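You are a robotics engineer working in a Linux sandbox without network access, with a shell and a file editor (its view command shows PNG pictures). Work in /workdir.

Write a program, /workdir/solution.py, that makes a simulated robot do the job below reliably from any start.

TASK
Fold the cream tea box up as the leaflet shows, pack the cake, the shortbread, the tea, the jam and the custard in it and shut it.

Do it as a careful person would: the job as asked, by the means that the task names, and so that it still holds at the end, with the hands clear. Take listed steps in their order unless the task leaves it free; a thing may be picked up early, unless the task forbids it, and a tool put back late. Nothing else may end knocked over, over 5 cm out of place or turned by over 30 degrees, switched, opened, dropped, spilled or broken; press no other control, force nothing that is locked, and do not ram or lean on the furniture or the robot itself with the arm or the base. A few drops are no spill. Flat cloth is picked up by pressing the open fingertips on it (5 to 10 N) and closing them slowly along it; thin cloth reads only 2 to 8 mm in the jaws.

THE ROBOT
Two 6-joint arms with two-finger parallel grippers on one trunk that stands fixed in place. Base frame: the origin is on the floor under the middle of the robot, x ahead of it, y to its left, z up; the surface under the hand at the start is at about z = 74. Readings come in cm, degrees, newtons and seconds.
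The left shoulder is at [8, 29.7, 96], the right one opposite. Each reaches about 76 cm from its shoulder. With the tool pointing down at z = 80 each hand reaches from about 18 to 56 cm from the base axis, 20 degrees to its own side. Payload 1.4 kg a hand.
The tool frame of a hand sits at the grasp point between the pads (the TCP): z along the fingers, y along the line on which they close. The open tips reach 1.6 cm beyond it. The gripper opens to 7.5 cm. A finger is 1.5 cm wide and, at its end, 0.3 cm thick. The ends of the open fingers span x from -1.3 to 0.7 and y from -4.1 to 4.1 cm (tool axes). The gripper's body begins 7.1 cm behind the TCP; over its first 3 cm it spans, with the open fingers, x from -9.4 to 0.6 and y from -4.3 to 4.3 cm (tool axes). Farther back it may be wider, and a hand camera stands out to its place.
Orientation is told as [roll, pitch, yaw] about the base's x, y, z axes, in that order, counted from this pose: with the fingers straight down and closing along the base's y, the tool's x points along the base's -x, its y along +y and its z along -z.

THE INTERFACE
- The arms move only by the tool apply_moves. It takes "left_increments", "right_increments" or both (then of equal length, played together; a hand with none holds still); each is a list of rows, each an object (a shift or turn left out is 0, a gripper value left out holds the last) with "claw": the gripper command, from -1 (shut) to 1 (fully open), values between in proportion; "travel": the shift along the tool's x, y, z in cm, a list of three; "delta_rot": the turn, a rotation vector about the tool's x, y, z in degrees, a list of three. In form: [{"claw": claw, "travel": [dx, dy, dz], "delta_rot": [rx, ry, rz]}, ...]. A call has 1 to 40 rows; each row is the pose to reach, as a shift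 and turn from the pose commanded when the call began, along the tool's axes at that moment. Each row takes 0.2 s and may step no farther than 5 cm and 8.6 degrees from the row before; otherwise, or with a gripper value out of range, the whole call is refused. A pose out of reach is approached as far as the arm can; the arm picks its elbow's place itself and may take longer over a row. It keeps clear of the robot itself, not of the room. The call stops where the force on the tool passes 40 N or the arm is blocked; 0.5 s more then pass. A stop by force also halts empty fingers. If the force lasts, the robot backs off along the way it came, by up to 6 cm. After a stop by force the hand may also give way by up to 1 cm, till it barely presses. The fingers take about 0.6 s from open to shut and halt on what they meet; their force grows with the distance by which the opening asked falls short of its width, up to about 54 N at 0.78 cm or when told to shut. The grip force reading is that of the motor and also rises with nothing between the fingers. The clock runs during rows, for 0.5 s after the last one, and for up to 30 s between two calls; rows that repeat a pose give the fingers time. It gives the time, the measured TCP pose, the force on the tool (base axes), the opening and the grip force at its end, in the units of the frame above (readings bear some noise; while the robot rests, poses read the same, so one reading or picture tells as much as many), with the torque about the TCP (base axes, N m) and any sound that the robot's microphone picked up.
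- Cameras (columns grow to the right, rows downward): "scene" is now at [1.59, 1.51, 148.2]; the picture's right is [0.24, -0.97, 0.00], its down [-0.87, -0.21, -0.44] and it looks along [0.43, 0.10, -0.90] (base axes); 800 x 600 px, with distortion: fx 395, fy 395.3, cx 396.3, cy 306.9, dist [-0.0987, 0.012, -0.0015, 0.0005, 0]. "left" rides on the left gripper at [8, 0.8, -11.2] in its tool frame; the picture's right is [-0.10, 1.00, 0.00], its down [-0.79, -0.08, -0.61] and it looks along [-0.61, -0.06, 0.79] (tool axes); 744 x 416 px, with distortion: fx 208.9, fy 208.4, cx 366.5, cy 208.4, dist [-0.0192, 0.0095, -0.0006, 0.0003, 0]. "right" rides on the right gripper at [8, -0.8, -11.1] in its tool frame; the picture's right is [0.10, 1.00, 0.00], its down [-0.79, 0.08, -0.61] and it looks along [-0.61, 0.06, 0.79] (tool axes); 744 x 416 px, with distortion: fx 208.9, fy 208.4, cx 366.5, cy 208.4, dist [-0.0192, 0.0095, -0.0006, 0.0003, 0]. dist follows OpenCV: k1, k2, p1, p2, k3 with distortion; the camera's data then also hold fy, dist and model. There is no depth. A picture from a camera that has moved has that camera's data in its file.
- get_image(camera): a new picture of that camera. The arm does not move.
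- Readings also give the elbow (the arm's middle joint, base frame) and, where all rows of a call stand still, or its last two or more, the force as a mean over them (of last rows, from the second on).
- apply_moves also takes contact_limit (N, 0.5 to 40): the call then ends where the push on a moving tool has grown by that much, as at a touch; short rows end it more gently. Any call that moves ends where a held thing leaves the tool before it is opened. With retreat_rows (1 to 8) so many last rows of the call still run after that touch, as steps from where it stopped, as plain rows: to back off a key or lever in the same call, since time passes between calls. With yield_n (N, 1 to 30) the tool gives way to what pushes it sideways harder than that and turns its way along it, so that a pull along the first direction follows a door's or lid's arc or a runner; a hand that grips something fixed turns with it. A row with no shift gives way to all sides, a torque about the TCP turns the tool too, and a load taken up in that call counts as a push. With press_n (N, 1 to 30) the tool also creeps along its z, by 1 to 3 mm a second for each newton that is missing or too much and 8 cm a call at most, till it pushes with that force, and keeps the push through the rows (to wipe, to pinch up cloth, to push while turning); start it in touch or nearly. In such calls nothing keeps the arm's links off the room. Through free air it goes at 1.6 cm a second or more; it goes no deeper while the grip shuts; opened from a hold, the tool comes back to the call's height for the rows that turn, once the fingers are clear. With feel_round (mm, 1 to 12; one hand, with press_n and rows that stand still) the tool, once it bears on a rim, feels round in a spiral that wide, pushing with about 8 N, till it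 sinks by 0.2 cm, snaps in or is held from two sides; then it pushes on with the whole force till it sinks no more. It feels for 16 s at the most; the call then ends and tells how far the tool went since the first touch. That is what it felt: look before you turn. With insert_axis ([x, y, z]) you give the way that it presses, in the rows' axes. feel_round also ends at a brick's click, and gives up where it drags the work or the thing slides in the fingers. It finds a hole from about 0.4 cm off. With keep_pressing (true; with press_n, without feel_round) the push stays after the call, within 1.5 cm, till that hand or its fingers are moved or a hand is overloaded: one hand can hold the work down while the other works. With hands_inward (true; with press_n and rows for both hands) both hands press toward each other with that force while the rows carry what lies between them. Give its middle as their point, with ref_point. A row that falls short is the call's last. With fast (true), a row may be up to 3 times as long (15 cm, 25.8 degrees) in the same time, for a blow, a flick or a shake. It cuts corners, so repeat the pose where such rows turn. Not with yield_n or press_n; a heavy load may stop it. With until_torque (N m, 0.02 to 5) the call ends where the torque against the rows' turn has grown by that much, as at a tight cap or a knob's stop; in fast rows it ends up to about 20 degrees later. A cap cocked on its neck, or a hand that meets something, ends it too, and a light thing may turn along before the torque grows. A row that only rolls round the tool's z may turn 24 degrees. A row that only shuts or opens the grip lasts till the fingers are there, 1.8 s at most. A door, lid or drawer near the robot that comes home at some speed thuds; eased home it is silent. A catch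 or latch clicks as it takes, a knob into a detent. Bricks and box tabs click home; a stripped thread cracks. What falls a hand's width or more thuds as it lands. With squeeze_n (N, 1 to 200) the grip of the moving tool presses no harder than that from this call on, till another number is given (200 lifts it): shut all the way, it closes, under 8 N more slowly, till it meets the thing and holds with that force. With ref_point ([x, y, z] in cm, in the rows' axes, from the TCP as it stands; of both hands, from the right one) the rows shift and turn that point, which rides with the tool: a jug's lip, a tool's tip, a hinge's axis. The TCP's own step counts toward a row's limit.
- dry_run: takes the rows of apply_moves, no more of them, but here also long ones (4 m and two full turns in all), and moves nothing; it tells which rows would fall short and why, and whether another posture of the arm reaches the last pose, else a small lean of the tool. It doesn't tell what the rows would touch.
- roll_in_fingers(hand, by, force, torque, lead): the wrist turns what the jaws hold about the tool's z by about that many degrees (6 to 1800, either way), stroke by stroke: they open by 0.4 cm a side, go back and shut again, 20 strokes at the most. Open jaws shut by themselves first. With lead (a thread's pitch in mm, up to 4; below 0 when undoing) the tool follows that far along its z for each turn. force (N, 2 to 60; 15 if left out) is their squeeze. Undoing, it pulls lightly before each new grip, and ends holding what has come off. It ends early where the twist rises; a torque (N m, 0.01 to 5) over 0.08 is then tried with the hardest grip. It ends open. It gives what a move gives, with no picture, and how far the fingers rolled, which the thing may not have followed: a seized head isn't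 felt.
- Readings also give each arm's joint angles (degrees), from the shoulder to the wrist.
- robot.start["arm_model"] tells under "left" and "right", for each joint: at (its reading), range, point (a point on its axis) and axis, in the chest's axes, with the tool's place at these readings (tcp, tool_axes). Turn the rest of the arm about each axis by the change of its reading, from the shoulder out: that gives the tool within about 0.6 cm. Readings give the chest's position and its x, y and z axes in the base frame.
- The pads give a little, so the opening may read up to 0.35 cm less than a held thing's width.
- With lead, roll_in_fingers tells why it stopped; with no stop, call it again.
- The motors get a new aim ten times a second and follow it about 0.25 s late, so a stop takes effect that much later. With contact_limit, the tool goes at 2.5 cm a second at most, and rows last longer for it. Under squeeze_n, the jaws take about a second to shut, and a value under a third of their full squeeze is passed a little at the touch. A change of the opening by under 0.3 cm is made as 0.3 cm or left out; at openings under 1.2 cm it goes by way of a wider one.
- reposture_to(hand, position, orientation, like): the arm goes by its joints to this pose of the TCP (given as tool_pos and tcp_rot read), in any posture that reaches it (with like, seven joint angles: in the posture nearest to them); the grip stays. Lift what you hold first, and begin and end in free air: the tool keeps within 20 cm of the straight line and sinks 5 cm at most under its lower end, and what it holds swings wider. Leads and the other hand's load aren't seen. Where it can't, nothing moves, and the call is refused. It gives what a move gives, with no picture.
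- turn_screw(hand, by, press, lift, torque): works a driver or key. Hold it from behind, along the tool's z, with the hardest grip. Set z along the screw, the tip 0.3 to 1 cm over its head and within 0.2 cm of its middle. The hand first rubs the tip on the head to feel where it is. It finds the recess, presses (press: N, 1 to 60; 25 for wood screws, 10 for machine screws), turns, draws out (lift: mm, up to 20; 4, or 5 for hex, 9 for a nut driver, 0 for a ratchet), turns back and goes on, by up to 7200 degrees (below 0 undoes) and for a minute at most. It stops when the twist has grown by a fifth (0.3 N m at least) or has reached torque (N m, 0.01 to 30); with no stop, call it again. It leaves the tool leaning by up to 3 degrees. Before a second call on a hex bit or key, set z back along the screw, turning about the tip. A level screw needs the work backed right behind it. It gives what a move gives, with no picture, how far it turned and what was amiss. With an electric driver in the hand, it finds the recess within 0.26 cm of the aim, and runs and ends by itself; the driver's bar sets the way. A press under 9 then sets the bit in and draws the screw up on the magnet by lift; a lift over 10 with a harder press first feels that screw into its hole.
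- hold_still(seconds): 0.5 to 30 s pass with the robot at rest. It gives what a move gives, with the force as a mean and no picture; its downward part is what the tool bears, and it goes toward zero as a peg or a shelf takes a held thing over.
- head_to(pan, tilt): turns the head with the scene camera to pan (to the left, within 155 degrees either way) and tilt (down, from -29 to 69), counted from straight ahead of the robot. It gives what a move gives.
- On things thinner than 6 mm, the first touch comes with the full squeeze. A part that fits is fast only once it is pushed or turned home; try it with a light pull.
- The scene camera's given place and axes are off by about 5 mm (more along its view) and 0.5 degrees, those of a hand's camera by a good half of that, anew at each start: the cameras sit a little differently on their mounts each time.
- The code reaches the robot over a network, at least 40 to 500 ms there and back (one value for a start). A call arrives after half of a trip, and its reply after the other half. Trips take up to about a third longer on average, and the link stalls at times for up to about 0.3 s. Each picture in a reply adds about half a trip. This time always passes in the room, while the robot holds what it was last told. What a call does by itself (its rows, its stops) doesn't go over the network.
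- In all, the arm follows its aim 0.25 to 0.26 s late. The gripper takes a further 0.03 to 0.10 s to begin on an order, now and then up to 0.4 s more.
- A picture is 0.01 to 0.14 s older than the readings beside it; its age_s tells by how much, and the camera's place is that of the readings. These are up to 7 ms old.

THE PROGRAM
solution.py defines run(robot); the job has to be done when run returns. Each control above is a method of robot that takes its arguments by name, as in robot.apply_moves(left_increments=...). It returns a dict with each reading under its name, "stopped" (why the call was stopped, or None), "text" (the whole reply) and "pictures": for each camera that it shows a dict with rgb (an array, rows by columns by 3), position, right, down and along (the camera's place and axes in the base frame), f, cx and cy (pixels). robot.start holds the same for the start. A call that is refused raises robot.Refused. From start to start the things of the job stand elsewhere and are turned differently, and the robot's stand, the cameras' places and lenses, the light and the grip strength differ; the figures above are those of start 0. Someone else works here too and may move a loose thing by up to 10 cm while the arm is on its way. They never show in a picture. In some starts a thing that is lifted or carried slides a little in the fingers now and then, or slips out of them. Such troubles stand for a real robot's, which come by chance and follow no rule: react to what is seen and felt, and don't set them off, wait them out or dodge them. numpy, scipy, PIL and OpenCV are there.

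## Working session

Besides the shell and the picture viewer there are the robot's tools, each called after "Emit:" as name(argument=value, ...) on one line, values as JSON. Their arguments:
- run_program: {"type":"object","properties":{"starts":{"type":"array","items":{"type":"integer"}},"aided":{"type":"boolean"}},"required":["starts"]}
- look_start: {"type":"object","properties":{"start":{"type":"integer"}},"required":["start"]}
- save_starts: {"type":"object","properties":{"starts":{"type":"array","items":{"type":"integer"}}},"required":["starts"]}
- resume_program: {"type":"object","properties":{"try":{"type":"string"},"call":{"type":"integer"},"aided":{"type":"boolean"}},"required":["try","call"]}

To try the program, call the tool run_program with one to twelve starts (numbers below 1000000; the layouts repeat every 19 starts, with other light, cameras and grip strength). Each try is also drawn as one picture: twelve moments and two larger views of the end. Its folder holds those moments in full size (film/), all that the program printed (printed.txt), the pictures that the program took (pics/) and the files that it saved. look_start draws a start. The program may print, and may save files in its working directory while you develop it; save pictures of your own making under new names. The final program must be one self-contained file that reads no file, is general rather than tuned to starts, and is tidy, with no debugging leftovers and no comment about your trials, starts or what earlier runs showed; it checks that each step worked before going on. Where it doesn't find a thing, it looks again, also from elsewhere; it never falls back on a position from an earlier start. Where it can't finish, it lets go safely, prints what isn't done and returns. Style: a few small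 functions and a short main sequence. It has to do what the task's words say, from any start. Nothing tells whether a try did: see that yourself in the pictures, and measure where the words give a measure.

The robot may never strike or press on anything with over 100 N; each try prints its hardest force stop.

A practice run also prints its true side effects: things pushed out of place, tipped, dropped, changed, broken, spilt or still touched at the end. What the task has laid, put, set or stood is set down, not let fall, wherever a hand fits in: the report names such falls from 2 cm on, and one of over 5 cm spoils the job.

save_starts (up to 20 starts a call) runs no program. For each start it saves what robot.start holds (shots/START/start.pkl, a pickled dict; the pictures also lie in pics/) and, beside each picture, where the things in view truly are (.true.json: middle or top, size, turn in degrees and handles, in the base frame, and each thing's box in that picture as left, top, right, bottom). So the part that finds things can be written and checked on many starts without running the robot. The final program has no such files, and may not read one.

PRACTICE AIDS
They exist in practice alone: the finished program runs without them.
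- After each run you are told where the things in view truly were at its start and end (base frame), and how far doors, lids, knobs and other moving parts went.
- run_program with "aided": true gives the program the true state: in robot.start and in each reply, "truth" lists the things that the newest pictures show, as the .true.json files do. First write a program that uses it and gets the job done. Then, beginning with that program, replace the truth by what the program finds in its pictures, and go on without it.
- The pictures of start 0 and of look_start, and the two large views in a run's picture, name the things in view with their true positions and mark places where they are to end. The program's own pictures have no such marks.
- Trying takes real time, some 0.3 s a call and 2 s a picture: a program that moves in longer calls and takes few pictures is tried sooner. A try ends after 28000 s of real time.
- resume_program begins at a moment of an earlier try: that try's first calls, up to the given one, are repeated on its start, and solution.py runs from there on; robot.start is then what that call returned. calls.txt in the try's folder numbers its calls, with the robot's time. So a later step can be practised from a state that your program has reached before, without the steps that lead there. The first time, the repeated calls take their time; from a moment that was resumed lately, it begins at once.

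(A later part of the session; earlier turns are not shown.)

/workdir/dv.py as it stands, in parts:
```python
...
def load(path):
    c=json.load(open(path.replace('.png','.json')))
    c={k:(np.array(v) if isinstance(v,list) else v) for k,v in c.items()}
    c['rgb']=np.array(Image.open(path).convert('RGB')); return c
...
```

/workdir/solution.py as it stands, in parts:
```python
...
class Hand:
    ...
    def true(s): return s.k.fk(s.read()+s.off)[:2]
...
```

```bash
cd /workdir; cat src/b_see.py; cat src/dbg.py
```

```text
# ---------------------------------------------------------------- cameras

class Camera:
    """A picture with its camera's lens and place."""

    def __init__(self, picture):
        self.rgb = picture['rgb']
        self.smooth = cv2.GaussianBlur(self.rgb.astype(np.float32), (0, 0), 0.6) + 4
        self.lens = np.array([[picture['f'], 0, picture['cx']], [0, picture['fy'], picture['cy']], [0, 0, 1]])
        self.dist = np.array(picture['dist'], float)
        self.eye = np.array(picture['position'], float)
        self.rot = Rotation.from_matrix(np.c_[picture['right'], picture['down'], picture['along']]).as_matrix()

    def project(self, points):
        """Pixels of points; those far outside the view get -1000."""
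        local = (points - self.eye) @ self.rot
        x, y = (local[..., k] / np.maximum(local[..., 2], 0.01) for k in (0, 1))
        (k1, k2, p1, p2, _), r2 = self.dist, x * x + y * y
        gain = 1 + k1 * r2 + k2 * r2 * r2
        uv = np.stack([x * gain + 2 * p1 * x * y + p2 * (r2 + 2 * x * x),
                       y * gain + 2 * p2 * x * y + p1 * (r2 + 2 * y * y)], -1)
        uv = uv * np.diag(self.lens)[:2] + self.lens[:2, 2]
        return np.where((r2 < 1.5 * (self.lens[0, 2] ** 2 + self.lens[1, 2] ** 2) / self.lens[0, 0] ** 2)[..., None],
                        uv, -1000)

    def rays(self, uv):
        flat = cv2.undistortPoints(np.asarray(uv, float).reshape(-1, 1, 2), self.lens, self.dist)[:, 0]
        return unit(np.c_[flat, np.ones(len(flat))]) @ self.rot.T

    def sample(self, image, uv, outside=0):
        uv = uv.astype(np.float32)
        return cv2.remap(image, uv[..., 0], uv[..., 1], cv2.INTER_LINEAR, borderValue=(outside,) * 3)

    def outline(self, corners):
        """The convex hull in the picture of the part of a convex body that is in view."""
        middle = corners.mean(0)
        points = np.vstack([corners + (other - corners) * k for other in (middle, corners[::-1]) for k in (0, .25, .5)])
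        uv = self.project(points)
        uv = uv[uv[:, 0] > -999]
        return cv2.convexHull(np.int32(uv)) if len(uv) > 2 else None


def window_mean(values, low, high):
    """Along axis 1, for each index, the mean of the values from low to high after it."""
    sums = np.cumsum(values, 1)
    index = np.arange(values.shape[1])
    last = values.shape[1] - 1
    return (sums[:, np.clip(index + high, 0, last)] - sums[:, np.clip(index + low - 1, 0, last)]) / (high - low + 1)


class Edges:
    """The box's edges as one camera should see them, and where they are found in its picture."""
    OUTLINE, FOLD, LINE = range(3)

    def __init__(self, camera, free, placed):
        self.camera, self.free = camera, free
        rots, shifts = placed[:2]
        rot = rots[BLANK.panel]
        points = np.einsum('nij,nj->ni', rot, BLANK.point) + shifts[BLANK.panel]
        tangent, normal = np.einsum('nij,nj->ni', rot, BLANK.tangent), rot[:, :, 2]
        sight, distance = unit(points - camera.eye), np.linalg.norm(points - camera.eye, axis=1)
        across = unit(np.cross(sight, tangent))
        aside = across * (3 * distance / camera.lens[0, 0] + 0.1)[:, None]
        (left, left_far), (right, right_far), (_, far) = (
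            BLANK.cast(rots, shifts, camera.eye, unit(points + k * aside - camera.eye)) for k in (-1, 1, 0))
        flip = (right == BLANK.panel) & (left != BLANK.panel) | (left < 0)
        across[flip] *= -1
        inside, outside = np.where(flip, right, left), np.where(flip, left, right)
        bend = np.abs((rots[inside, :, 2] * rots[outside, :, 2]).sum(1))
        facing = -(sight * normal).sum(1)
        self.kind = np.where(BLANK.is_line, self.LINE, np.where(outside < 0, self.OUTLINE, self.FOLD))
        good = np.choose(self.kind, [inside >= 0, bend < 0.85, (outside >= 0) & (bend > 0.97) & (facing > 0.3)])
        good &= (far > distance - 0.5) & (np.minimum(left_far, right_far) > distance - 2.5)
        face = np.choose(self.kind, [np.sign((across * normal).sum(1)), np.sign(facing), np.sign(facing)])
        points = points + normal * face[:, None] * CARD / 2
        uv = camera.project(points)
        along = camera.project(points + 0.01 * tangent) - uv
        good &= (camera.sample(free, uv[None])[0] > 0.99) & (np.linalg.norm(along, axis=1) > 0.01)
        self.kind, self.panel, self.points, self.uv = self.kind[good], BLANK.panel[good], points[good], uv[good]
        self.along = along[good] * 100
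        self.normal = unit(self.along[:, ::-1] * [1, -1])
        slopes = np.stack([((camera.project(self.points + 0.01 * axis) - self.uv) * self.normal).sum(1) * 100
                           for axis in np.eye(3)], 1)
        sign = np.sign((slopes * across[good]).sum(1))[:, None]
        self.normal, self.slopes = self.normal * sign, slopes * sign
        self.scale = np.linalg.norm(np.cross(self.slopes, normal[good]), axis=1)

    def scores(self, reach):
        """Offsets across each edge in pixels, and how well the picture shows that edge there."""
        offsets = np.arange(-reach - 7, reach + 7.1, 0.5)
        uv = self.uv[:, None] + offsets[None, :, None] * self.normal[:, None]
        colour = sum(self.camera.sample(self.camera.smooth, uv + k * self.along[:, None], 1)
                     for k in (-0.2, 0, 0.2)) / 3
        free = self.camera.sample(self.free, uv)
        light, tint = colour[..., 2], np.log(colour[..., 0] / colour[..., 2])
        before, after = window_mean(light, -4, -1), window_mean(light, 1, 4)
        step = (before - after) / np.maximum(window_mean(light, -8, 8), 5)
        wood = window_mean(tint, 2, 6) - window_mean(tint, -6, -2)
        outline = step * np.clip(wood / 0.2, 0.15, 1) / 0.25
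        valleys = []
        for half in (2, 4):
            core = np.maximum(window_mean(light, -half // 2, half // 2), 5)
            sides = np.stack([window_mean(light, -3 * half, -2 * half), window_mean(light, 2 * half, 3 * half)])
            valleys.append((0.7 * sides.min(0) + 0.3 * sides.max(0)) / core - 1)
        line = np.where(self.scale[:, None] > 9, valleys[1], valleys[0]) / 0.03
        score = np.choose(self.kind[:, None], [outline, np.abs(step) / 0.08, line])
        score[window_mean(free, -6, 6) < 0.99] = 0
        return offsets[14:-14], score[:, 14:-14]

    def search(self, reach):
        """For each edge its offset in pixels, found within its own reach, and the trust in that."""
        offsets, score = self.scores(int(reach.max()) + 1)
        peak = (score >= np.roll(score, 1, 1)) & (score >= np.roll(score, -1, 1))
        peak &= np.abs(offsets) <= reach[:, None]
        merit = peak * np.minimum(score, 3 + 0.05 * score) * np.exp(-(offsets / reach[:, None]) ** 2)
        rows, best = np.arange(len(score)), np.clip(merit.argmax(1), 1, len(offsets) - 2)
        low, mid, high = (score[rows, best + k] for k in (-1, 0, 1))
        found = offsets[best] + 0.25 * np.clip((high - low) / np.maximum(2 * mid - low - high, 1e-6), -1, 1)
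        trust = np.clip(mid - 0.6, 0, 1) * peak[rows, best] * np.choose(self.kind, [1, 0.25, 0.4])
        return found, trust * ((self.kind == self.OUTLINE) | (reach < 12))


# ---------------------------------------------------------------- what is known of the scene

class Belief:
    """A Kalman filter over the box's place, its creases, the cameras' mounts and the joints' errors."""
    POSE, ANGLES, HEAD = slice(0, 3), slice(3, 17), slice(17, 23)
    MOUNT = {'left': slice(23, 29), 'right': slice(29, 35)}
    OFFSET = {'left': slice(35, 41), 'right': slice(41, 47)}
    PLAY = {'left': slice(47, 53), 'right': slice(53, 59)}
    PLAY_SPREAD = np.radians([0.15, 0.15, 0.2, 0.4, 0.4, 0.4])

    def __init__(self, start):
        self.chains = {side: Chain(start, side) for side in ('left', 'right')}
        self.x = np.zeros(59)
        spread = np.r_[20, 20, 1, [0.003] * 14, 0.5, 0.5, 0.8, [0.009] * 3, [0.3, 0.3, 0.5, .005, .005, .005] * 2,
                       np.radians([1.2, 1.2, 1.5, 2.5, 2.5, 2] * 2), self.PLAY_SPREAD, self.PLAY_SPREAD]
        self.cov = np.diag(spread ** 2)
        self.readings, self.joints = start, {}
        self.note(start)

    def note(self, reply):
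        """Takes in new readings. What was known of a joint's play fades as that joint turns."""
        self.readings = reply
        for side in self.chains:
            q = np.radians(reply[side + '_joint angles'])[Chain.JOINTS]
            keep = np.exp(-np.linalg.norm(q - self.joints.get(side, q)) / 0.6)
            part, self.joints[side] = self.PLAY[side], q
            self.x[part] *= keep
            self.cov[part] *= keep
            self.cov[:, part] *= keep
            self.cov[part, part] += np.diag(self.PLAY_SPREAD ** 2 * (1 - keep ** 2))

    def loosen(self, index, spread):
        index = np.arange(len(self.x))[index]
        self.cov[index, index] += np.square(spread)

    def joint_error(self, side):
        return self.x[self.OFFSET[side]] + self.x[self.PLAY[side]]

    def arm(self, side):
        return self.chains[side].forward(self.joints[side] + self.joint_error(side))

    def placed(self):
        return BLANK.place(self.x[self.POSE], self.x[self.ANGLES])

    def box(self):
        """The box frame's origin and axes."""
        return np.array([self.x[0], self.x[1], TABLE]), turn(Z_AXIS * self.x[2])

    def angle(self, name):
        return np.degrees(self.x[2 + BLANK.NAMES.index(name)])

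    def expect(self, name, degrees, spread):
        k = 2 + BLANK.NAMES.index(name)
        self.x[k], self.cov[k], self.cov[:, k] = np.radians(degrees), 0, 0
        self.cov[k, k] = np.radians(spread) ** 2

    def view(self, name, picture):
        """The camera of a picture, put where it is believed to be, with a mask of what the arms leave free."""
        camera = Camera(picture)
        camera.name, camera.told = name, (camera.eye, camera.rot)
        if name != 'scene':
            tcp, tool = np.array(self.readings[name + '_tool_pos']), tool_axes(self.readings[name + '_tcp_rot'])
            camera.told = tool.T @ (camera.eye - tcp), tool.T @ camera.rot
        self.seat(camera)
        covered = np.zeros(camera.rgb.shape[:2], np.uint8)
        for side in self.chains:
            tcp, tool, joints, _ = self.arm(side)
            parts = [part @ tool.T + tcp for part in hand_shape(self.readings[side + '_opening'])]
            if side == name:
                parts.pop()
            else:
                ball = 4.6 * unit(block(*[(-1, 1)] * 3))
                ball = np.vstack([ball, 4.6 * np.eye(3), -4.6 * np.eye(3)]) * 1.2
                parts += [np.vstack([joints[a] + ball, joints[b] + ball]) for a, b in ((1, 2), (2, 3), (3, 4), (4, 5))]
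            for hull in map(camera.outline, parts):
                if hull is not None:
                    cv2.fillConvexPoly(covered, hull, 1)
        camera.free = 1 - cv2.dilate(covered, np.ones((5, 5), np.uint8)).astype(np.float32)
        return camera

    def seat(self, camera):
        eye, rot = camera.told
        mount = self.x[self.HEAD if camera.name == 'scene' else self.MOUNT[camera.name]]
        camera.eye, camera.rot = eye + rot @ mount[:3], rot @ turn(mount[3:])
        if camera.name != 'scene':
            tcp, tool = self.arm(camera.name)[:2]
            camera.eye, camera.rot = tcp + tool @ camera.eye, tool @ camera.rot

    def camera_jacobian(self, camera, points, slopes):
        """How fixed points' places in the picture (along the slopes) change with the state."""
        jac = np.zeros((len(points), len(self.x)))
        mount = self.HEAD if camera.name == 'scene' else self.MOUNT[camera.name]
        jac[:, mount] = -np.c_[slopes @ camera.rot, np.cross(points - camera.eye, slopes) @ camera.rot]
        if camera.name != 'scene':
            _, _, joints, axes = self.arm(camera.name)
            about = -(np.cross(points[:, None] - joints, slopes[:, None]) * axes).sum(2)
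            jac[:, self.OFFSET[camera.name]] = jac[:, self.PLAY[camera.name]] = about
        return jac

    def edge_jacobian(self, edges, placed):
        jac = self.camera_jacobian(edges.camera, edges.points, edges.slopes)
        about = (np.cross(edges.points[:, None] - placed[2], edges.slopes[:, None]) * placed[3]).sum(2)
        jac[:, :2], jac[:, 2:17] = edges.slopes[:, :2], about * BLANK.moved_by[edges.panel]
        return jac

    def fit(self, cameras):
        """Fits the state to pictures. Returns the share of the box's outline that was found."""
        prior, information, cov = self.x.copy(), np.linalg.inv(self.cov), self.cov
        for shrink in (1, 0.8, 0.5, 0.3, 0.15, 0.07, 0):
            placed, rows = self.placed(), []
            for camera in cameras:
                self.seat(camera)
                edges = Edges(camera, camera.free, placed)
                if len(edges.kind):
                    jac = self.edge_jacobian(edges, placed)
                    reach = 3 + shrink * np.minimum(2.5 * np.sqrt(((jac @ self.cov) * jac).sum(1)), 40)
                    rows.append((jac, reach, *edges.search(reach), edges.kind))
            if not rows:
                return 0
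            jac, reach, found, trust, kind = (np.concatenate(part) for part in zip(*rows))
            step = np.zeros(len(prior))
            for width in (2, 1, 0.5, 0.3, 0.2, 0.2):
                weight = trust / (1 + ((found - jac @ step) / (width * reach + 0.3)) ** 2) ** 2 / 1.2 ** 2
                cov = np.linalg.inv(information + jac.T @ (jac * weight[:, None]))
                step = cov @ (jac.T @ (weight * found) - information @ (self.x - prior))
            self.x += step
        self.cov = (cov + cov.T) / 2
        for camera in cameras:
            self.seat(camera)
        hit = (trust > 0.3) & (np.abs(found - jac @ step) < 1.5)
        return hit[kind == Edges.OUTLINE].mean() if (kind == Edges.OUTLINE).any() else 0

    def fit_fingertips(self, camera):
        """Fits a hand camera's mount to where it sees its own open fingertips against the card."""
        tcp, tool = self.arm(camera.name)[:2]
        for sign in (1, -1):
            self.seat(camera)
            point = tcp + tool @ (FINGERTIP_MARK * [1, sign, 1])
            uv = camera.project(point)
            seen = fingertip_pixel(camera, uv)
            if seen is None:
                continue
            slopes = np.stack([camera.project(point + 0.01 * axis) - uv for axis in np.eye(3)], 1) * 100
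            jac = self.camera_jacobian(camera, np.array([point, point]), slopes)
            jac[:, self.OFFSET[camera.name]] = jac[:, self.PLAY[camera.name]] = 0
            gain = self.cov @ jac.T @ np.linalg.inv(jac @ self.cov @ jac.T + 0.6 ** 2 * np.eye(2))
            self.x += gain @ (seen - uv)
            self.cov = self.cov - gain @ jac @ self.cov


FINGERTIP_MARK = np.array([0.45, 3.93, 1.35])


def fingertip_pixel(camera, near):
    """The middle of the last 20 square pixels of a dark fingertip, if it stands against an even, light ground."""
    u, v = np.round(near).astype(int)
    patch = camera.smooth[v - 18:v + 19, u - 20:u + 21, 1]
    dark, ground = np.percentile(patch, 3), np.median(patch[:20])
    if np.percentile(patch[:6], 5) < max(2 * dark, 0.8 * ground):
        return None
    cover = np.clip(((ground - patch) / (ground - dark) - 0.3) / 0.4, 0, 1)
    blobs = cv2.connectedComponents((cover > 0).astype(np.uint8))[1]
    cover *= blobs == blobs[-1, patch[-1].argmin()]
    area = cover.sum(1)
    cover *= np.clip((20 - np.cumsum(area) + area) / np.maximum(area, 1e-6), 0, 1)[:, None]
    rows, columns = np.mgrid[v - 18:v + 19, u - 20:u + 21]
    return np.array([(cover * columns).sum(), (cover * rows).sum()]) / cover.sum()


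def table_map(camera, image, cell, height=TABLE + CARD):
    """A picture redrawn from above: rows run along the base's x from 0, columns along its y from -70."""
    x, y = np.mgrid[0:90:cell, -70:70:cell]
    return camera.sample(image, camera.project(np.stack([x, y, np.full(x.shape, height)], -1)))


def find_blank(camera):
    """The flat blank's place and turn, and how well it matches (up to 1)."""
    cell = 0.5
    colour, free = table_map(camera, camera.smooth, cell) + 1, table_map(camera, camera.free, cell)
    tint, light = np.log(colour[..., 0] / colour[..., 2]), np.log(colour[..., 2])
    brown = np.percentile(tint[free > 0.5], 88)
    dark = np.median(light[(tint > brown - 0.15) & (free > 0.5)])
    wood, card = tint > brown - 0.3, (tint < brown - 0.4) & (light > dark + 0.6)
    evidence = np.pad((card * 1.0 - wood) * free, 72).astype(np.float32)
    offsets, best = np.stack(np.mgrid[-72:73, -72:73], -1) * cell, (0, None)
    for degrees in range(-180, 180, 3):
        shape = (BLANK.label_at(offsets @ spin(Z_AXIS, degrees)[:2, :2]) >= 0).astype(np.uint8)
        rim, core = (op(shape, np.ones((7, 7), np.uint8)) for op in (cv2.dilate, cv2.erode))
        pattern = (2.0 * shape - rim - 0.8 * core).astype(np.float32)
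        match = cv2.matchTemplate(evidence, pattern, cv2.TM_CCORR) / np.abs(pattern).sum()
        row, column = np.unravel_index(match.argmax(), match.shape)
        if match.max() > best[0]:
            best = match.max(), np.array([row * cell, column * cell - 70, np.radians(degrees)])
    return best[::-1]
import pickle,json,time
from PIL import Image
np.set_printoptions(suppress=True,precision=2,linewidth=170)
def overlay(b,cam,zoom=1,crop=None):
    b.seat(cam);e=Edges(cam,cam.free,b.placed());im=(cam.rgb*(0.75+.25*cam.free[...,None])).astype(np.uint8)
    im=cv2.resize(im,None,fx=zoom,fy=zoom,interpolation=cv2.INTER_CUBIC)
    if len(e.kind):
        f,t=e.search(np.full(len(e.kind),3.))
        for uv,k,ff,tt in zip(e.uv,e.kind,f,t):
            c=[(0,255,0),(0,120,255),(255,0,255)][k] if tt>.1 and abs(ff)<1.5 else (255,0,0)
            cv2.circle(im,tuple(np.round((uv+.5)*zoom-.5).astype(int)),1,c,-1)
    return im
```

```bash
cd /workdir; cat kin.py lib2.py lib3.py
```

```text
import numpy as np, time, pickle
from scipy.spatial.transform import Rotation as Rot
R0=np.diag([-1.,1,-1])
def rpy(r,p,y): return Rot.from_euler('xyz',[r,p,y],degrees=True).as_matrix()@R0
def rv(v): return Rot.from_rotvec(v).as_matrix()
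def rodr(a,t):
    K=np.array([[0,-a[2],a[1]],[a[2],0,-a[0]],[-a[1],a[0],0]])
    return np.eye(3)+np.sin(t)*K+(1-np.cos(t))*K@K
J6=[0,1,3,4,5,6]
class Kin:
    def __init__(s,start,side):
        m=start['arm_model'][side]; c=np.array([0,0,96.])
        s.at=np.radians(m['at'])[J6]; s.pt=np.array(m['point'])[J6]+c; s.ax=np.array(m['axis'])[J6]
        s.ax/=np.linalg.norm(s.ax,axis=1)[:,None]
        s.lim=np.radians(m['range'])[J6]; s.tcp=np.array(m['tcp'])+c
        s.R=Rot.from_matrix(np.array(m['tool_axes']).T).as_matrix()
    def fk(s,q):
        R=np.eye(3);t=np.zeros(3);P=[];A=[]
        for i in range(6):
            P.append(R@s.pt[i]+t);A.append(R@s.ax[i])
            Q=rodr(s.ax[i],q[i]-s.at[i]); t=t+R@(s.pt[i]-Q@s.pt[i]); R=R@Q
        p=R@s.tcp+t;P=np.array(P);A=np.array(A)
        return p,R@s.R,np.vstack([np.cross(A,p-P).T,A.T]),P
    def ik(s,p,R,q=None):
        q=s.at.copy() if q is None else q.copy()
        for _ in range(60):
            p0,R0_,J,_=s.fk(q)
            e=np.r_[p-p0,Rot.from_matrix(R@R0_.T).as_rotvec()*20];J=J*np.array([1,1,1,20,20,20])[:,None]
            if np.abs(e).max()<1e-3: break
            d=np.linalg.solve(J.T@J+.05*np.eye(6),J.T@e); d*=min(1,.4/np.abs(d).max()); q=np.clip(q+d,s.lim[:,0],s.lim[:,1])
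        return q,np.abs(e).max()
KP=np.array([80,80,80,20,20,20.]);LOG=[];PICS=[]
np.set_printoptions(suppress=True,precision=2,linewidth=170)
def unit(v): v=np.array(v,float); return v/np.linalg.norm(v)
def Rz(d): return rodr(np.array([0,0,1.]),np.radians(d))
def frame(z,x):
    z=unit(z);x=np.array(x,float);x=unit(x-z*(x@z));return np.c_[x,np.cross(z,x),z]
class Rig:
    def __init__(s,robot,off,cmd=None):
        s.robot=robot;s.last=robot.start;s.L=Hand(s,'left',off['left']);s.R=Hand(s,'right',off['right']);s.n=0
        s.T={}; s.note(robot.start)
    def note(s,r):
        for t in r.get('truth',[]): s.T[t['name'].replace('cream tea box ','')]=t
    def box(s):
        b=s.T['cream tea box'];return np.array([*b['centre'][:2],74.]),Rz(b['yaw']-180)
    def state(s,t=''):
        b=s.T['cream tea box'];seen={t['name'].replace('cream tea box ','') for t in s.last.get('truth',[])}
        ab=lambda k:''.join(w[0] for w in k.split()).upper() if ' ' in k else k
        print(t,'box',b['centre'],b['yaw'],b['tilt'],{ab(k):v['now'] for k,v in s.T.items() if 'now' in v and k in seen and abs(v['now'])>.5})
    def pic(s,*cams):
        for c in cams: r=s.robot.get_image(camera=c); s.note(r); PICS.append((c,r['pictures'][c],{k:v for k,v in s.last.items() if k!='pictures'},s.L.F,s.R.F))
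        return r['pictures'][c]
    def play(s,plans,**kw):
        n=max(len(p) for p in plans.values())
        plans={h:p+p[-1:]*(n-len(p)) for h,p in plans.items()}
        for i in range(0,n,40):
            r=s.robot.apply_moves(**{h.side+'_increments':h.enc(p[i:i+40]) for h,p in plans.items()},**kw); s.n+=1
            for h,p in plans.items(): h.cp,h.cR=p[i:i+40][-1][:2]
            s.last=r; s.note(r)
            for h in plans: LOG.append((h.side,h.qc,h.q,h.read(),h.dir,h.F,np.array(r[h.side+'_wrist_force']),np.array(r[h.side+'_moment'])))
            ex=[l for l in r['text'].split('\n') if not l.startswith(('left_','right_','chest','head','clock','left joints allow','right joints allow'))]
            if ex: print('   !!',ex)
        return r
class Hand:
    TIP=np.array([0,0,1.6])
    def __init__(s,rig,side,off):
        s.rig=rig;s.side=side;s.k=Kin(rig.robot.start,side);s.off=np.radians(off);st=rig.robot.start
        s.cp=np.array(st[side+'_tool_pos'],float);s.cR=rpy(*st[side+'_tcp_rot']);s.claw=1.;s.over=None
        s.q=s.read();s.p,s.R=s.true();s.bias=np.zeros(6);s.dir=np.zeros(6);s.F=np.zeros(3);s.fr=np.radians([.25,.9,.8,.7,.8,.7]);s.turn=s.q.copy();s.at=s.pt()
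    def read(s): return np.radians(s.rig.last[s.side+'_joint angles'])[J6]
    def true(s): return s.k.fk(s.read()+s.off)[:2]
    def pt(s,f=0):
        return np.array([0,f*(s.claw+1)/2*3.75,1.6])
    def plan(s,way,step=3.5,turn=5.5):
        out=[];p,R=s.p,s.R;c0=s.claw;F0=s.F
        for w in way:
            q,Q=np.array(w[0],float),w[1];c=w[2] if len(w)>2 else c0;F=np.array(w[3],float) if len(w)>3 else F0
            r=Rot.from_matrix(R.T@Q).as_rotvec()
            n=max(1,int(np.ceil(max(np.linalg.norm(F-F0)/1.5,np.linalg.norm(q-p)/step,np.degrees(np.linalg.norm(r))/turn))))
            for i in range(1,n+1):
                s.q,e=s.k.ik(p+(q-p)*i/n,R@rv(r*i/n),s.q+s.off); s.q=s.q-s.off
                m=np.minimum(s.q-s.k.lim[:,0],s.k.lim[:,1]-s.q)
                if e>.05 or m.min()<0: print('   UNREACHABLE',s.side,q,e,np.degrees(s.q))
                s.q=np.clip(s.q,s.k.lim[:,0]+.01,s.k.lim[:,1]-.01)
                s.dir=np.clip(s.dir+(s.q-s.turn)/.003,-1,1);s.turn=s.q.copy()
                _,Rr,J,_=s.k.fk(s.q);f=F0+(F-F0)*i/n
                tau=J.T@np.r_[f,np.cross(Rr@s.at,f)]/100
                s.qc=s.q+s.bias+s.dir*s.fr+tau/KP
                out.append((*s.k.fk(s.qc)[:2],c0+(c-c0)*i/n))
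            p,R,c0,F0=q,Q,c,F
        s.p,s.R,s.claw,s.F=p,R,c0,F0
        return out
    def enc(s,rows):
        return [dict(claw=float(c if s.over is None else s.over),travel=(s.cR.T@(p-s.cp)).tolist(),delta_rot=Rot.from_matrix(s.cR.T@R).as_rotvec(degrees=True).tolist()) for p,R,c in rows]
    def go(s,p=None,R=None,claw=None,f=0,step=3,hold=0,F=None,**kw):
        R=s.R if R is None else R; c=s.claw if claw is None else claw
        p=s.p if p is None else np.array(p)-R@[0,f*(c+1)/2*3.75,1.6]
        s.at=s.pt(f);P=s.plan([(p,R,c,s.F if F is None else s.rig.box()[1]@np.array(F,float))],step);return s.rig.play({s:P+P[-1:]*hold},**kw)
    def settle(s,n=2):
        for _ in range(n):
            s.bias+=.8*(s.q-s.read()); s.go(hold=1)
    def show(s,t='',f=0):
        p,R=s.true();o,B=s.rig.box();r=s.rig.last
        print(t,s.side[0],'aim',B.T@(s.p+s.R@s.pt(f)-o),'tip',B.T@(p+R@s.pt(f)-o),'F',B.T@r[s.side+'_wrist_force'],'op',r[s.side+'_opening'],end=' '); s.rig.state()
OFF12=dict(right=[0.25,-1.65,2.75,-3.5,-0.72,-1.14],left=[1.15,0.64,0.31,-0.75,3.64,0.33])
def seg(h,pts,hold=0,**kw):
    """pts: (point,R,local point on tool,claw opening cm,F base)"""
    rows=[]
    for p,R,loc,w,F in pts:
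        h.at=np.array(loc,float);r=h.plan([(np.array(p)-R@h.at,R,h.claw,F)],3,4.5)
        rows+=[(a,b,float(np.clip(w/3.75-1,-1,1))) for a,b,c in r]
    h.claw=rows[-1][2]
    return h.rig.play({h:rows+rows[-1:]*hold},**kw)
class Pinch:
    def __init__(s,h,crease,out,L,side,d=None,press=22,sq=14):
        s.h=h;s.c=np.array(crease,float);s.u=unit(out);s.L=L;s.side=side;s.press=press;s.sq=sq
        s.d=min(2.,7.5-L-.8) if d is None else d
        s.f=1 if s.Q(0)[:,1]@s.u<0 else -1
        s.I=s.c-s.d*s.u+[0,0,.15]
    def Q(s,rho): r=np.radians(rho);return frame(s.u*np.sin(r)-[0,0,np.cos(r)],s.side)
    def pt(s,rho,w,F=0,dz=0,cw=None,du=0): return (s.I+[0,0,dz]+du*s.u,s.Q(rho),[0,s.f*w/2,1.6],w if cw is None else cw,(0,0,-F))
    def show(s,t):
        h=s.h;p,R=h.true();r=h.rig.last;w=r[h.side+'_opening']
        a=[p+R@[0,k*s.f*w/2,1.6]-s.c+[0,0,.15] for k in(1,-1)]
        print(t,'in',np.array([a[0]@s.u,a[0][2]]),'out',np.array([a[1]@s.u,a[1][2]]),'F',np.array(r[h.side+'_wrist_force']),'w',w,r[h.side+'_gripper_force'],end=' ');h.rig.state()
    def land(s):
        seg(s.h,[s.pt(-2.3,7.5,dz=8)]);seg(s.h,[s.pt(-2.3,7.5,dz=1.2)],2)
        seg(s.h,[s.pt(-2.3,7.5,dz=.6),s.pt(-2.3,7.5)]+[(s.pt(-2.3,7.5,s.press)[0]+s.u*2.75,s.Q(-2.3),[0,s.f,1.6],7.5,(0,0,-s.press))],1);s.show('down')
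        w=s.d+s.L
        seg(s.h,[(s.I+s.u*(w/2-1.3),s.Q(-2.3),[0,s.f,1.6],w-.6,(0,0,-s.press))],2,squeeze_n=s.sq);s.show('shut')
    def arc(s,t0,t1):
        P=[]
        for t in np.radians(np.arange(t0,t1+.1,5)):
            e=np.array([s.d+s.L*np.cos(t),s.L*np.sin(t)-.3]);w=np.hypot(*e)
            P.append(s.pt(np.degrees(np.arctan2(e[1],e[0])),w,s.press,cw=w-.7-t*1.0))
        seg(s.h,P);s.show(f'arc {t1}');s.rho=np.degrees(np.arctan2(e[1],e[0]));s.w=w
    def face(s,th,w,r=1.0,F=0,cw=None):
        t=np.radians(th);up=s.u*np.cos(t)+[0,0,np.sin(t)]
        return (s.c+r*up,s.Q(th-90),[0,0,1.6],w if cw is None else cw,(0,0,-F))
    def now(s,name): return s.h.rig.T[name]
    def tip(s,u,z,rho=0,F=(0,0)):
        return (s.c+s.u*u+[0,0,z-.15],s.Q(rho),[0,-s.f*3.75,1.6],7.5,s.u*F[0]+[0,0,F[1]])
```

View /workdir/start0/pics/000_scene.png

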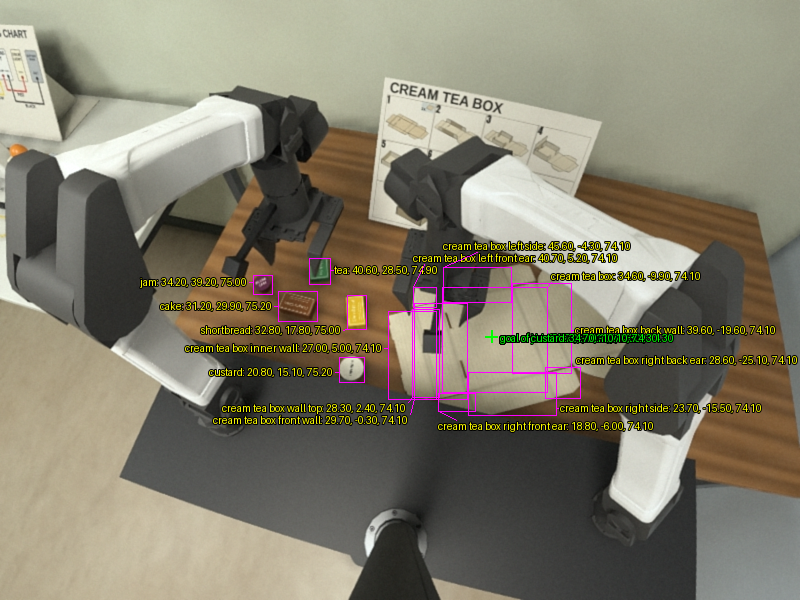

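```bash
cd /workdir; ls v | head -100; ls runs; cat t1.py t2.py t3.py sheet.py; cat shots/0/pics/000_scene.true.json | head -c 5000
```

```text
a.png
b.png
c.png
sheet0.png
sheet1.png
sheet2.png
sheet3.png
002_start6
003_start6
004_start12
005_start12
006_start12
007_start12
008_start12
009_start12
010_start12
011_start12
012_start12
013_start12
014_start12
015_start12
016_start12
from m import *
for n in range(19):
    s=pickle.load(open(f'shots/{n}/start.pkl','rb'));b=Belief(s);t=time.time()
    c=b.view('scene',s['pictures']['scene']);pose,m=find_blank(c)
    T=[t for t in json.load(open(f'shots/{n}/pics/000_scene.true.json'))['things'] if t['name']=='cream tea box']
    b.x[:3]=pose;b.cov[:3,:3]=np.diag([1.2,1.2,.04])**2
    t1=time.time();q=b.fit([c]);p1=b.x[:3].copy()
    cams=[b.view(k,s['pictures'][k]) for k in('left','right')]
    q2=[b.fit([k]) for k in cams]
    tr=np.r_[T[0]['centre'][:2],(T[0]['yaw'])%360-180] if T else np.zeros(3)
    print(n,round(m,2),pose*[1,1,57.3]-tr,p1*[1,1,57.3]-tr,b.x[:3]*[1,1,57.3]-tr,np.round([q,*q2],2),np.round([t1-t,time.time()-t1],1))
    if n==4: Image.fromarray(np.hstack([overlay(b,c),np.vstack([overlay(b,k) for k in cams])[:600]])).save('v/a.png')
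from m import *
tiles=[]
for n in range(19):
    s=pickle.load(open(f'shots/{n}/start.pkl','rb'));c=Camera(s['pictures']['scene'])
    x,y=np.mgrid[95:0:-.4,70:-75:-.4]
    im=c.sample(c.rgb,c.project(np.stack([x,y,np.full(x.shape,74.)],-1))).copy()
    P=lambda x,y:(int((70-y)/.4),int((95-x)/.4))
    for xx in (20,40,60): cv2.line(im,P(xx,70),P(xx,-75),(0,255,255),1)
    for yy in (-30,0,30): cv2.line(im,P(0,yy),P(95,yy),(0,255,255),1)
    T=json.load(open(f'shots/{n}/pics/000_scene.true.json'))['things']
    b=[t for t in T if t['name']=='cream tea box'][0]
    rots,sh=BLANK.place([*b['centre'][:2],np.radians(b['yaw']-180)],np.zeros(14))[:2]
    for k,(nm,v) in enumerate(BLANK.PANELS.items()):
        o=np.c_[np.array(v[3]),np.zeros(len(v[3]))]@rots[k].T+sh[k]
        cv2.polylines(im,[np.int32([P(*q[:2]) for q in o])],True,(255,0,0),1)
    for t in T:
        if t['name'] in('cake','shortbread','tea','jam','custard'): cv2.circle(im,P(*t['centre'][:2]),7,(0,255,0),1)
    cv2.putText(im,str(n),(5,20),0,.7,(255,255,0),2);tiles.append(im)
tiles.append(tiles[0]*0)
Image.fromarray(np.vstack([np.hstack(tiles[i:i+4]) for i in range(0,20,4)])).save('v/a.png')
from m import *
s=pickle.load(open('shots/12/start.pkl','rb'));C={k:Chain(s,k) for k in('left','right')}
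print(np.degrees(C['left'].low),np.degrees(C['left'].high))
for k in C:
    t,R,P,A=C[k].forward(C[k].home);print(k,t,np.degrees(C[k].home));print(P);print((P-t)@R)
def solve(side,p,R):
    c=C[side];sh=c.points[0];az=np.arctan2(p[1]-sh[1],p[0]-sh[0])
    best=None
    for j6 in(-1.5,0,1.5):
        q=c.home.copy();q[5]=j6
        q,e=c.inverse(p,R,q)
        m=np.degrees(np.minimum(q-c.low,c.high-q)).min() if e<.05 else -e
        if best is None or m>best[0]:best=m,q
    return best
def Q(u,rho,side): r=np.radians(rho);return frame(u*np.sin(r)-[0,0,np.cos(r)],side)
ops={'far side':((9.65,-2),(1,0),5.32),'near side':((-9.65,-2),(-1,0),5.32),'far wing':((9.2,-22.5),(1,0),4.5),'near wing':((-9.2,-22.5),(-1,0),4.5),'flap':((0,-28.76),(0,-1),4.5),'inner':((0,14.13),(0,1),5)}
for th in(0,-15,15):
  for o in((38.5,-11),):
    B=spin(Z_AXIS,th);print('theta',th,o)
    for n,(c,u,L) in ops.items():
        c=np.r_[o,74.15]+B@np.r_[c,0];u=B@np.r_[u,0]
        for side in C:
          for sg in(1,-1):
            x=np.cross(Z_AXIS,u)*sg;out=[]
            for rho,tip in((-2,(L+.8,0)),(30,(L*.7,L*.7)),(0,(-4,.6))):
                R=Q(u,rho,x);f=np.sign(R[:,1]@u);m,q=solve(side,c+u*tip[0]+[0,0,tip[1]]-R@[0,f*3.75,1.6],R);out.append((round(m),np.round(np.degrees(q)).astype(int).tolist()))
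            if min(o_[0] for o_ in out)>-1: print('  ',n,side,'cam',x.round(1),[o_[0] for o_ in out],out[1][1])
import sys,glob
from PIL import Image,ImageDraw
def sheet(files,out,cols=2,scale=1,rot=False):
    ims=[Image.open(f).convert('RGB') for f in files]
    if rot: ims=[i.rotate(180) if i.width==744 else i for i in ims]
    ims=[i.resize((int(i.width*scale),int(i.height*scale)),Image.LANCZOS) for i in ims]
    w=max(i.width for i in ims);h=max(i.height for i in ims)
    W=Image.new('RGB',(w*cols,h*((len(ims)+cols-1)//cols)))
    d=ImageDraw.Draw(W)
    for k,(i,f) in enumerate(zip(ims,files)):
        W.paste(i,((k%cols)*w,(k//cols)*h)); d.text(((k%cols)*w+3,(k//cols)*h+3),f.split('/')[-1],fill=(255,0,0))
    W.save(out)
if __name__=='__main__':
    sheet(sys.argv[4:],'v/'+sys.argv[1]+'.png',int(sys.argv[2]),float(sys.argv[3]),True)
{"time_s": 0.0, "things": [{"name": "cream tea box", "centre": [34.6, -9.9, 74.1], "size": [19.3, 16.3, 0.3], "yaw": -153.0, "tilt": 0, "foot_top_z": [74.0, 74.3], "box": [442, 287, 547, 392]}, {"name": "cake", "centre": [31.2, 29.9, 75.2], "size": [7.0, 4.0, 2.4], "yaw": 89.0, "tilt": 0, "foot_top_z": [74.0, 76.4], "box": [278, 291, 317, 321]}, {"name": "cream tea box inside", "top": [34.7, -10.1, 74.3], "size": [16.6, 12.6], "yaw": -153.0}, {"name": "shortbread", "centre": [32.8, 17.8, 75.0], "size": [6.6, 3.6, 2.0], "yaw": 20.0, "tilt": 0, "foot_top_z": [74.0, 76.0], "box": [347, 295, 366, 329]}, {"name": "tea", "centre": [40.6, 28.5, 74.9], "size": [5.0, 4.2, 1.8], "yaw": -159.0, "tilt": 0, "foot_top_z": [74.0, 75.8], "box": [309, 258, 330, 284]}, {"name": "jam", "centre": [34.2, 39.2, 75.0], "size": [3.8, 3.8, 2.0], "yaw": -42.0, "tilt": 0, "foot_top_z": [74.0, 76.0], "box": [253, 275, 272, 294]}, {"name": "custard", "centre": [20.8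, 15.1, 75.2], "size": [4.6, 4.6, 2.4], "yaw": -172.0, "tilt": 0, "foot_top_z": [74.0, 76.4], "box": [339, 357, 364, 382]}, {"name": "cream tea box wall top", "centre": [28.3, 2.4, 74.1], "moves": "turns", "axis": [0.89, 0.45, 0.0], "pivot": [28.5, 2.0, 74.1], "now": -0.0, "shut_open": [90.0, 0.0], "box": [412, 309, 439, 397]}, {"name": "cream tea box inner wall", "centre": [27.0, 5.0, 74.1], "handles": [[26.2, 6.6, 74.1]], "moves": "turns", "axis": [0.89, 0.45, 0.0], "pivot": [28.2, 2.7, 74.1], "now": -0.0, "shut_open": [90.0, 0.0], "box": [388, 311, 436, 399]}, {"name": "cream tea box front wall", "centre": [29.7, -0.3, 74.1], "moves": "turns", "axis": [0.89, 0.45, 0.0], "pivot": [30.9, -2.7, 74.1], "now": -0.0, "shut_open": [90.0, 0.0], "box": [414, 303, 467, 399]}, {"name": "cream tea box right front ear", "centre": [18.8, -6.0, 74.1], "handles": [[18.1, -3.7, 74.1]], "moves": "turns", "axis": [0.89, 0.45, 0.0], "pivot": [20.1, -8.6, 74.1], "now": -0.0, "shut_open": [90.0, 0.0], "box": [438, 393, 475, 411]}, {"name": "cream tea box left front ear", "centre": [40.7, 5.2, 74.1], "handles": [[38.7, 6.8, 74.1]], "moves": "turns", "axis": [0.89, 0.45, 0.0], "pivot": [42.1, 2.7, 74.1], "now": -0.0, "shut_open": [90.0, 0.0], "box": [413, 287, 436, 307]}, {"name": "cream tea box right side", "centre": [23.7, -15.5, 74.1], "moves": "turns", "axis": [-0.45, 0.89, 0.0], "pivot": [26.0, -14.3, 74.1], "now": 0.0, "shut_open": [90.0, 0.0], "box": [468, 372, 556, 415]}, {"name": "cream tea box left side", "centre": [45.6, -4.3, 74.1], "moves": "turns", "axis": [0.45, -0.89, 0.0], "pivot": [43.2, -5.5, 74.1], "now": 0.0, "shut_open": [90.0, 0.0], "box": [443, 267, 511, 302]}, {"name": "cream tea box back wall", "centre": [39.6, -19.6, 74.1], "moves": "turns", "axis": [-0.89, -0.45,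 0.0], "pivot": [38.3, -17.2, 74.1], "now": -0.0, "shut_open": [90.0, 0.0], "box": [512, 283, 571, 373]}, {"name": "cream tea box right back ear", "centre": [28.6, -25.1, 74.1], "handles": [[30.0, -26.9, 74.1]], "moves": "turns", "axis": [-0.89, -0.45, 0.0], "pivot": [27.2, -22.5, 74.1], "now": 0.0, "shut_open": [90.0, 0.0], "box": [545, 367, 580, 398]}]}
```

```bash
cd /workdir; cat > t5.py <<'E'
import json,glob,pickle,numpy as np
for n in range(19):
    T={}
    for f in glob.glob(f'shots/{n}/pics/*.true.json'):
        for t in json.load(open(f))['things']: T[t['name']]=t
    b=T['cream tea box'];s=pickle.load(open(f'shots/{n}/start.pkl','rb'))
    print(n,'box',b['centre'][:2],round(b['yaw']%360-180),'|',' '.join(f"{k[:4]}({T[k]['centre'][0]:.0f},{T[k]['centre'][1]:.0f})" for k in('cake','shortbread','tea','jam','custard') if k in T),'| other',[ (k,T[k].get('centre',[0,0])[:2]) for k in T if not k.startswith('cream tea box') and k not in('cake','shortbread','tea','jam','custard')], np.round(s['left_tool_pos']),np.round(s['right_tool_pos']))
E
python3 t5.py; tail -n 26 solution.py; python3 t2.py
```

```text
0 box [34.6, -9.9] 27 | cake(31,30) shor(33,18) tea(41,28) jam(34,39) cust(21,15) | other [] [30. 26. 95.] [27.  2. 95.]
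1 box [33.1, -22.9] -3 | cake(52,-2) shor(37,24) tea(22,8) jam(32,8) cust(42,1) | other [] [32.  9. 95.] [ 29. -16. 100.]
2 box [42.8, -23.3] -8 | cake(35,21) shor(27,10) tea(55,6) jam(44,3) cust(27,-1) | other [] [ 26.   9. 102.] [ 35. -17.  95.]
3 box [38.4, -22.6] 19 | cake(43,6) shor(47,23) tea(32,3) jam(26,11) cust(58,-11) | other [] [31. 11. 95.] [ 33. -21.  95.]
4 box [32.5, -9.1] -33 | cake(25,30) shor(47,20) tea(26,16) jam(38,18) cust(43,36) | other [] [ 28.  28. 101.] [27. -4. 95.]
5 box [45.4, -21.0] -48 | cake(55,7) shor(32,4) tea(40,20) jam(49,20) cust(70,7) | other [] [29. 17. 98.] [ 31. -12.  95.]
6 box [41.8, -16.9] -5 | cake(59,16) shor(54,6) tea(47,19) jam(38,13) cust(51,12) | other [] [35. 18. 95.] [ 30. -14.  98.]
7 box [48.2, -12.0] -4 | cake(52,27) shor(62,10) tea(34,15) jam(43,13) cust(32,23) | other [] [ 28.  18. 100.] [ 32. -10.  95.]
8 box [34.8, -15.5] 5 | cake(54,5) shor(43,30) tea(55,31) jam(40,22) cust(35,14) | other [] [35. 28. 97.] [ 26.  -6. 101.]
9 box [39.3, -10.7] -3 | cake(24,32) shor(31,14) tea(48,36) jam(53,17) cust(44,19) | other [] [35. 28. 95.] [27. -5. 95.]
10 box [44.5, -21.6] 7 | cake(54,15) shor(63,8) tea(48,7) jam(37,3) cust(38,12) | other [] [ 27.  45. 100.] [ 35. -18.  95.]
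11 box [40.7, -27.3] -16 | cake(35,7) shor(57,3) tea(31,-3) jam(40,17) cust(49,2) | other [] [29. 43. 99.] [ 31. -24.  99.]
12 box [35.7, -11.5] 6 | cake(28,20) shor(48,17) tea(39,19) jam(27,11) cust(57,2) | other [] [34. 21. 95.] [ 28. -43.  98.]
13 box [41.0, -4.9] 31 | cake(55,13) shor(64,21) tea(34,24) jam(47,28) cust(49,36) | other [] [32. 23. 95.] [27. -1. 95.]
14 box [31.5, -12.4] -5 | cake(49,10) shor(47,31) tea(26,16) jam(36,19) cust(32,31) | other [] [ 28.  18. 101.] [26. -7. 99.]
15 box [36.2, -4.6] -17 | cake(42,21) shor(23,20) tea(53,18) jam(60,24) cust(37,30) | other [] [33. 33. 95.] [27. -6. 95.]
16 box [28.1, -14.9] -6 | cake(55,18) shor(38,11) tea(22,13) jam(34,18) cust(32,30) | other [] [32. 24. 98.] [32. -8. 95.]
17 box [45.8, -20.6] -22 | cake(56,10) shor(46,27) tea(26,2) jam(27,14) cust(36,16) | other [] [29. 16. 98.] [ 32. -10.  98.]
18 box [45.8, -19.4] 6 | cake(56,14) shor(35,22) tea(48,10) jam(47,28) cust(36,12) | other [] [33. 21. 95.] [ 27.  -4. 100.]
        t=np.radians(th);up=s.u*np.cos(t)+[0,0,np.sin(t)]
        return (s.c+r*up,s.Q(th-90),[0,0,1.6],w if cw is None else cw,(0,0,-F))
    def now(s,name): return s.h.rig.T[name]
    def tip(s,u,z,rho=0,F=(0,0)):
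        return (s.c+s.u*u+[0,0,z-.15],s.Q(rho),[0,-s.f*3.75,1.6],7.5,s.u*F[0]+[0,0,F[1]])
def run(robot):
    g=Rig(robot,OFF12);L,R=g.L,g.R
    o,B=g.box();W=lambda *p:o+B@np.array(p,float)
    D=frame([0.2,-.3,-1],[-.6,.8,0])
    L.go(W(0,3,12),D,-1);L.go(W(0,3,1),hold=1);L.go(W(0,3,0),F=(0,0,-18),step=.7,hold=1);L.show()
    P=Pinch(R,W(0,-28.76,.15),-B[:,1],4.49,-B[:,0],sq=35,press=24);P.land();g.pic('right')
    P.arc(5,45)
    seg(R,[P.pt(P.rho,7.5,0,dz=.5)],2);P.show('open')
    seg(R,[P.tip(5.5,.8)],1);P.show('upright')
    pts=[P.tip(4.5*np.cos(t)-.3,max(.8,4.5*np.sin(t)-.8),0,(-4,0)) for t in np.radians(np.arange(15,61,5))]
    seg(R,pts);P.show('60')
    last=60
    for th,wait in ((90,0),(120,0),(140,0),(160,0),(175,0),(175,20)):
        r=3.6
        seg(R,[P.tip(r*np.cos(t)+.2*np.sin(t),r*np.sin(t)+.15-.2*np.cos(t),0,(-4*np.sin(t),4*np.cos(t))) for t in np.radians(np.arange(last,th+1,10))]);P.show(f'fold {th}')
        if wait: robot.hold_still(seconds=wait)
        if th==160: g.pic('right','scene')
        seg(R,[P.tip(r*np.cos(t)+.2,r*np.sin(t)) for t in np.radians(np.arange(th,59,-15))]+[P.tip(4,2.5)]);P.show('back')
        last=60
    seg(R,[P.tip(4,8)]);g.pic('right','scene');g.state('free')
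    g.last=robot.hold_still(seconds=10);g.note(g.last);g.state('later')
```

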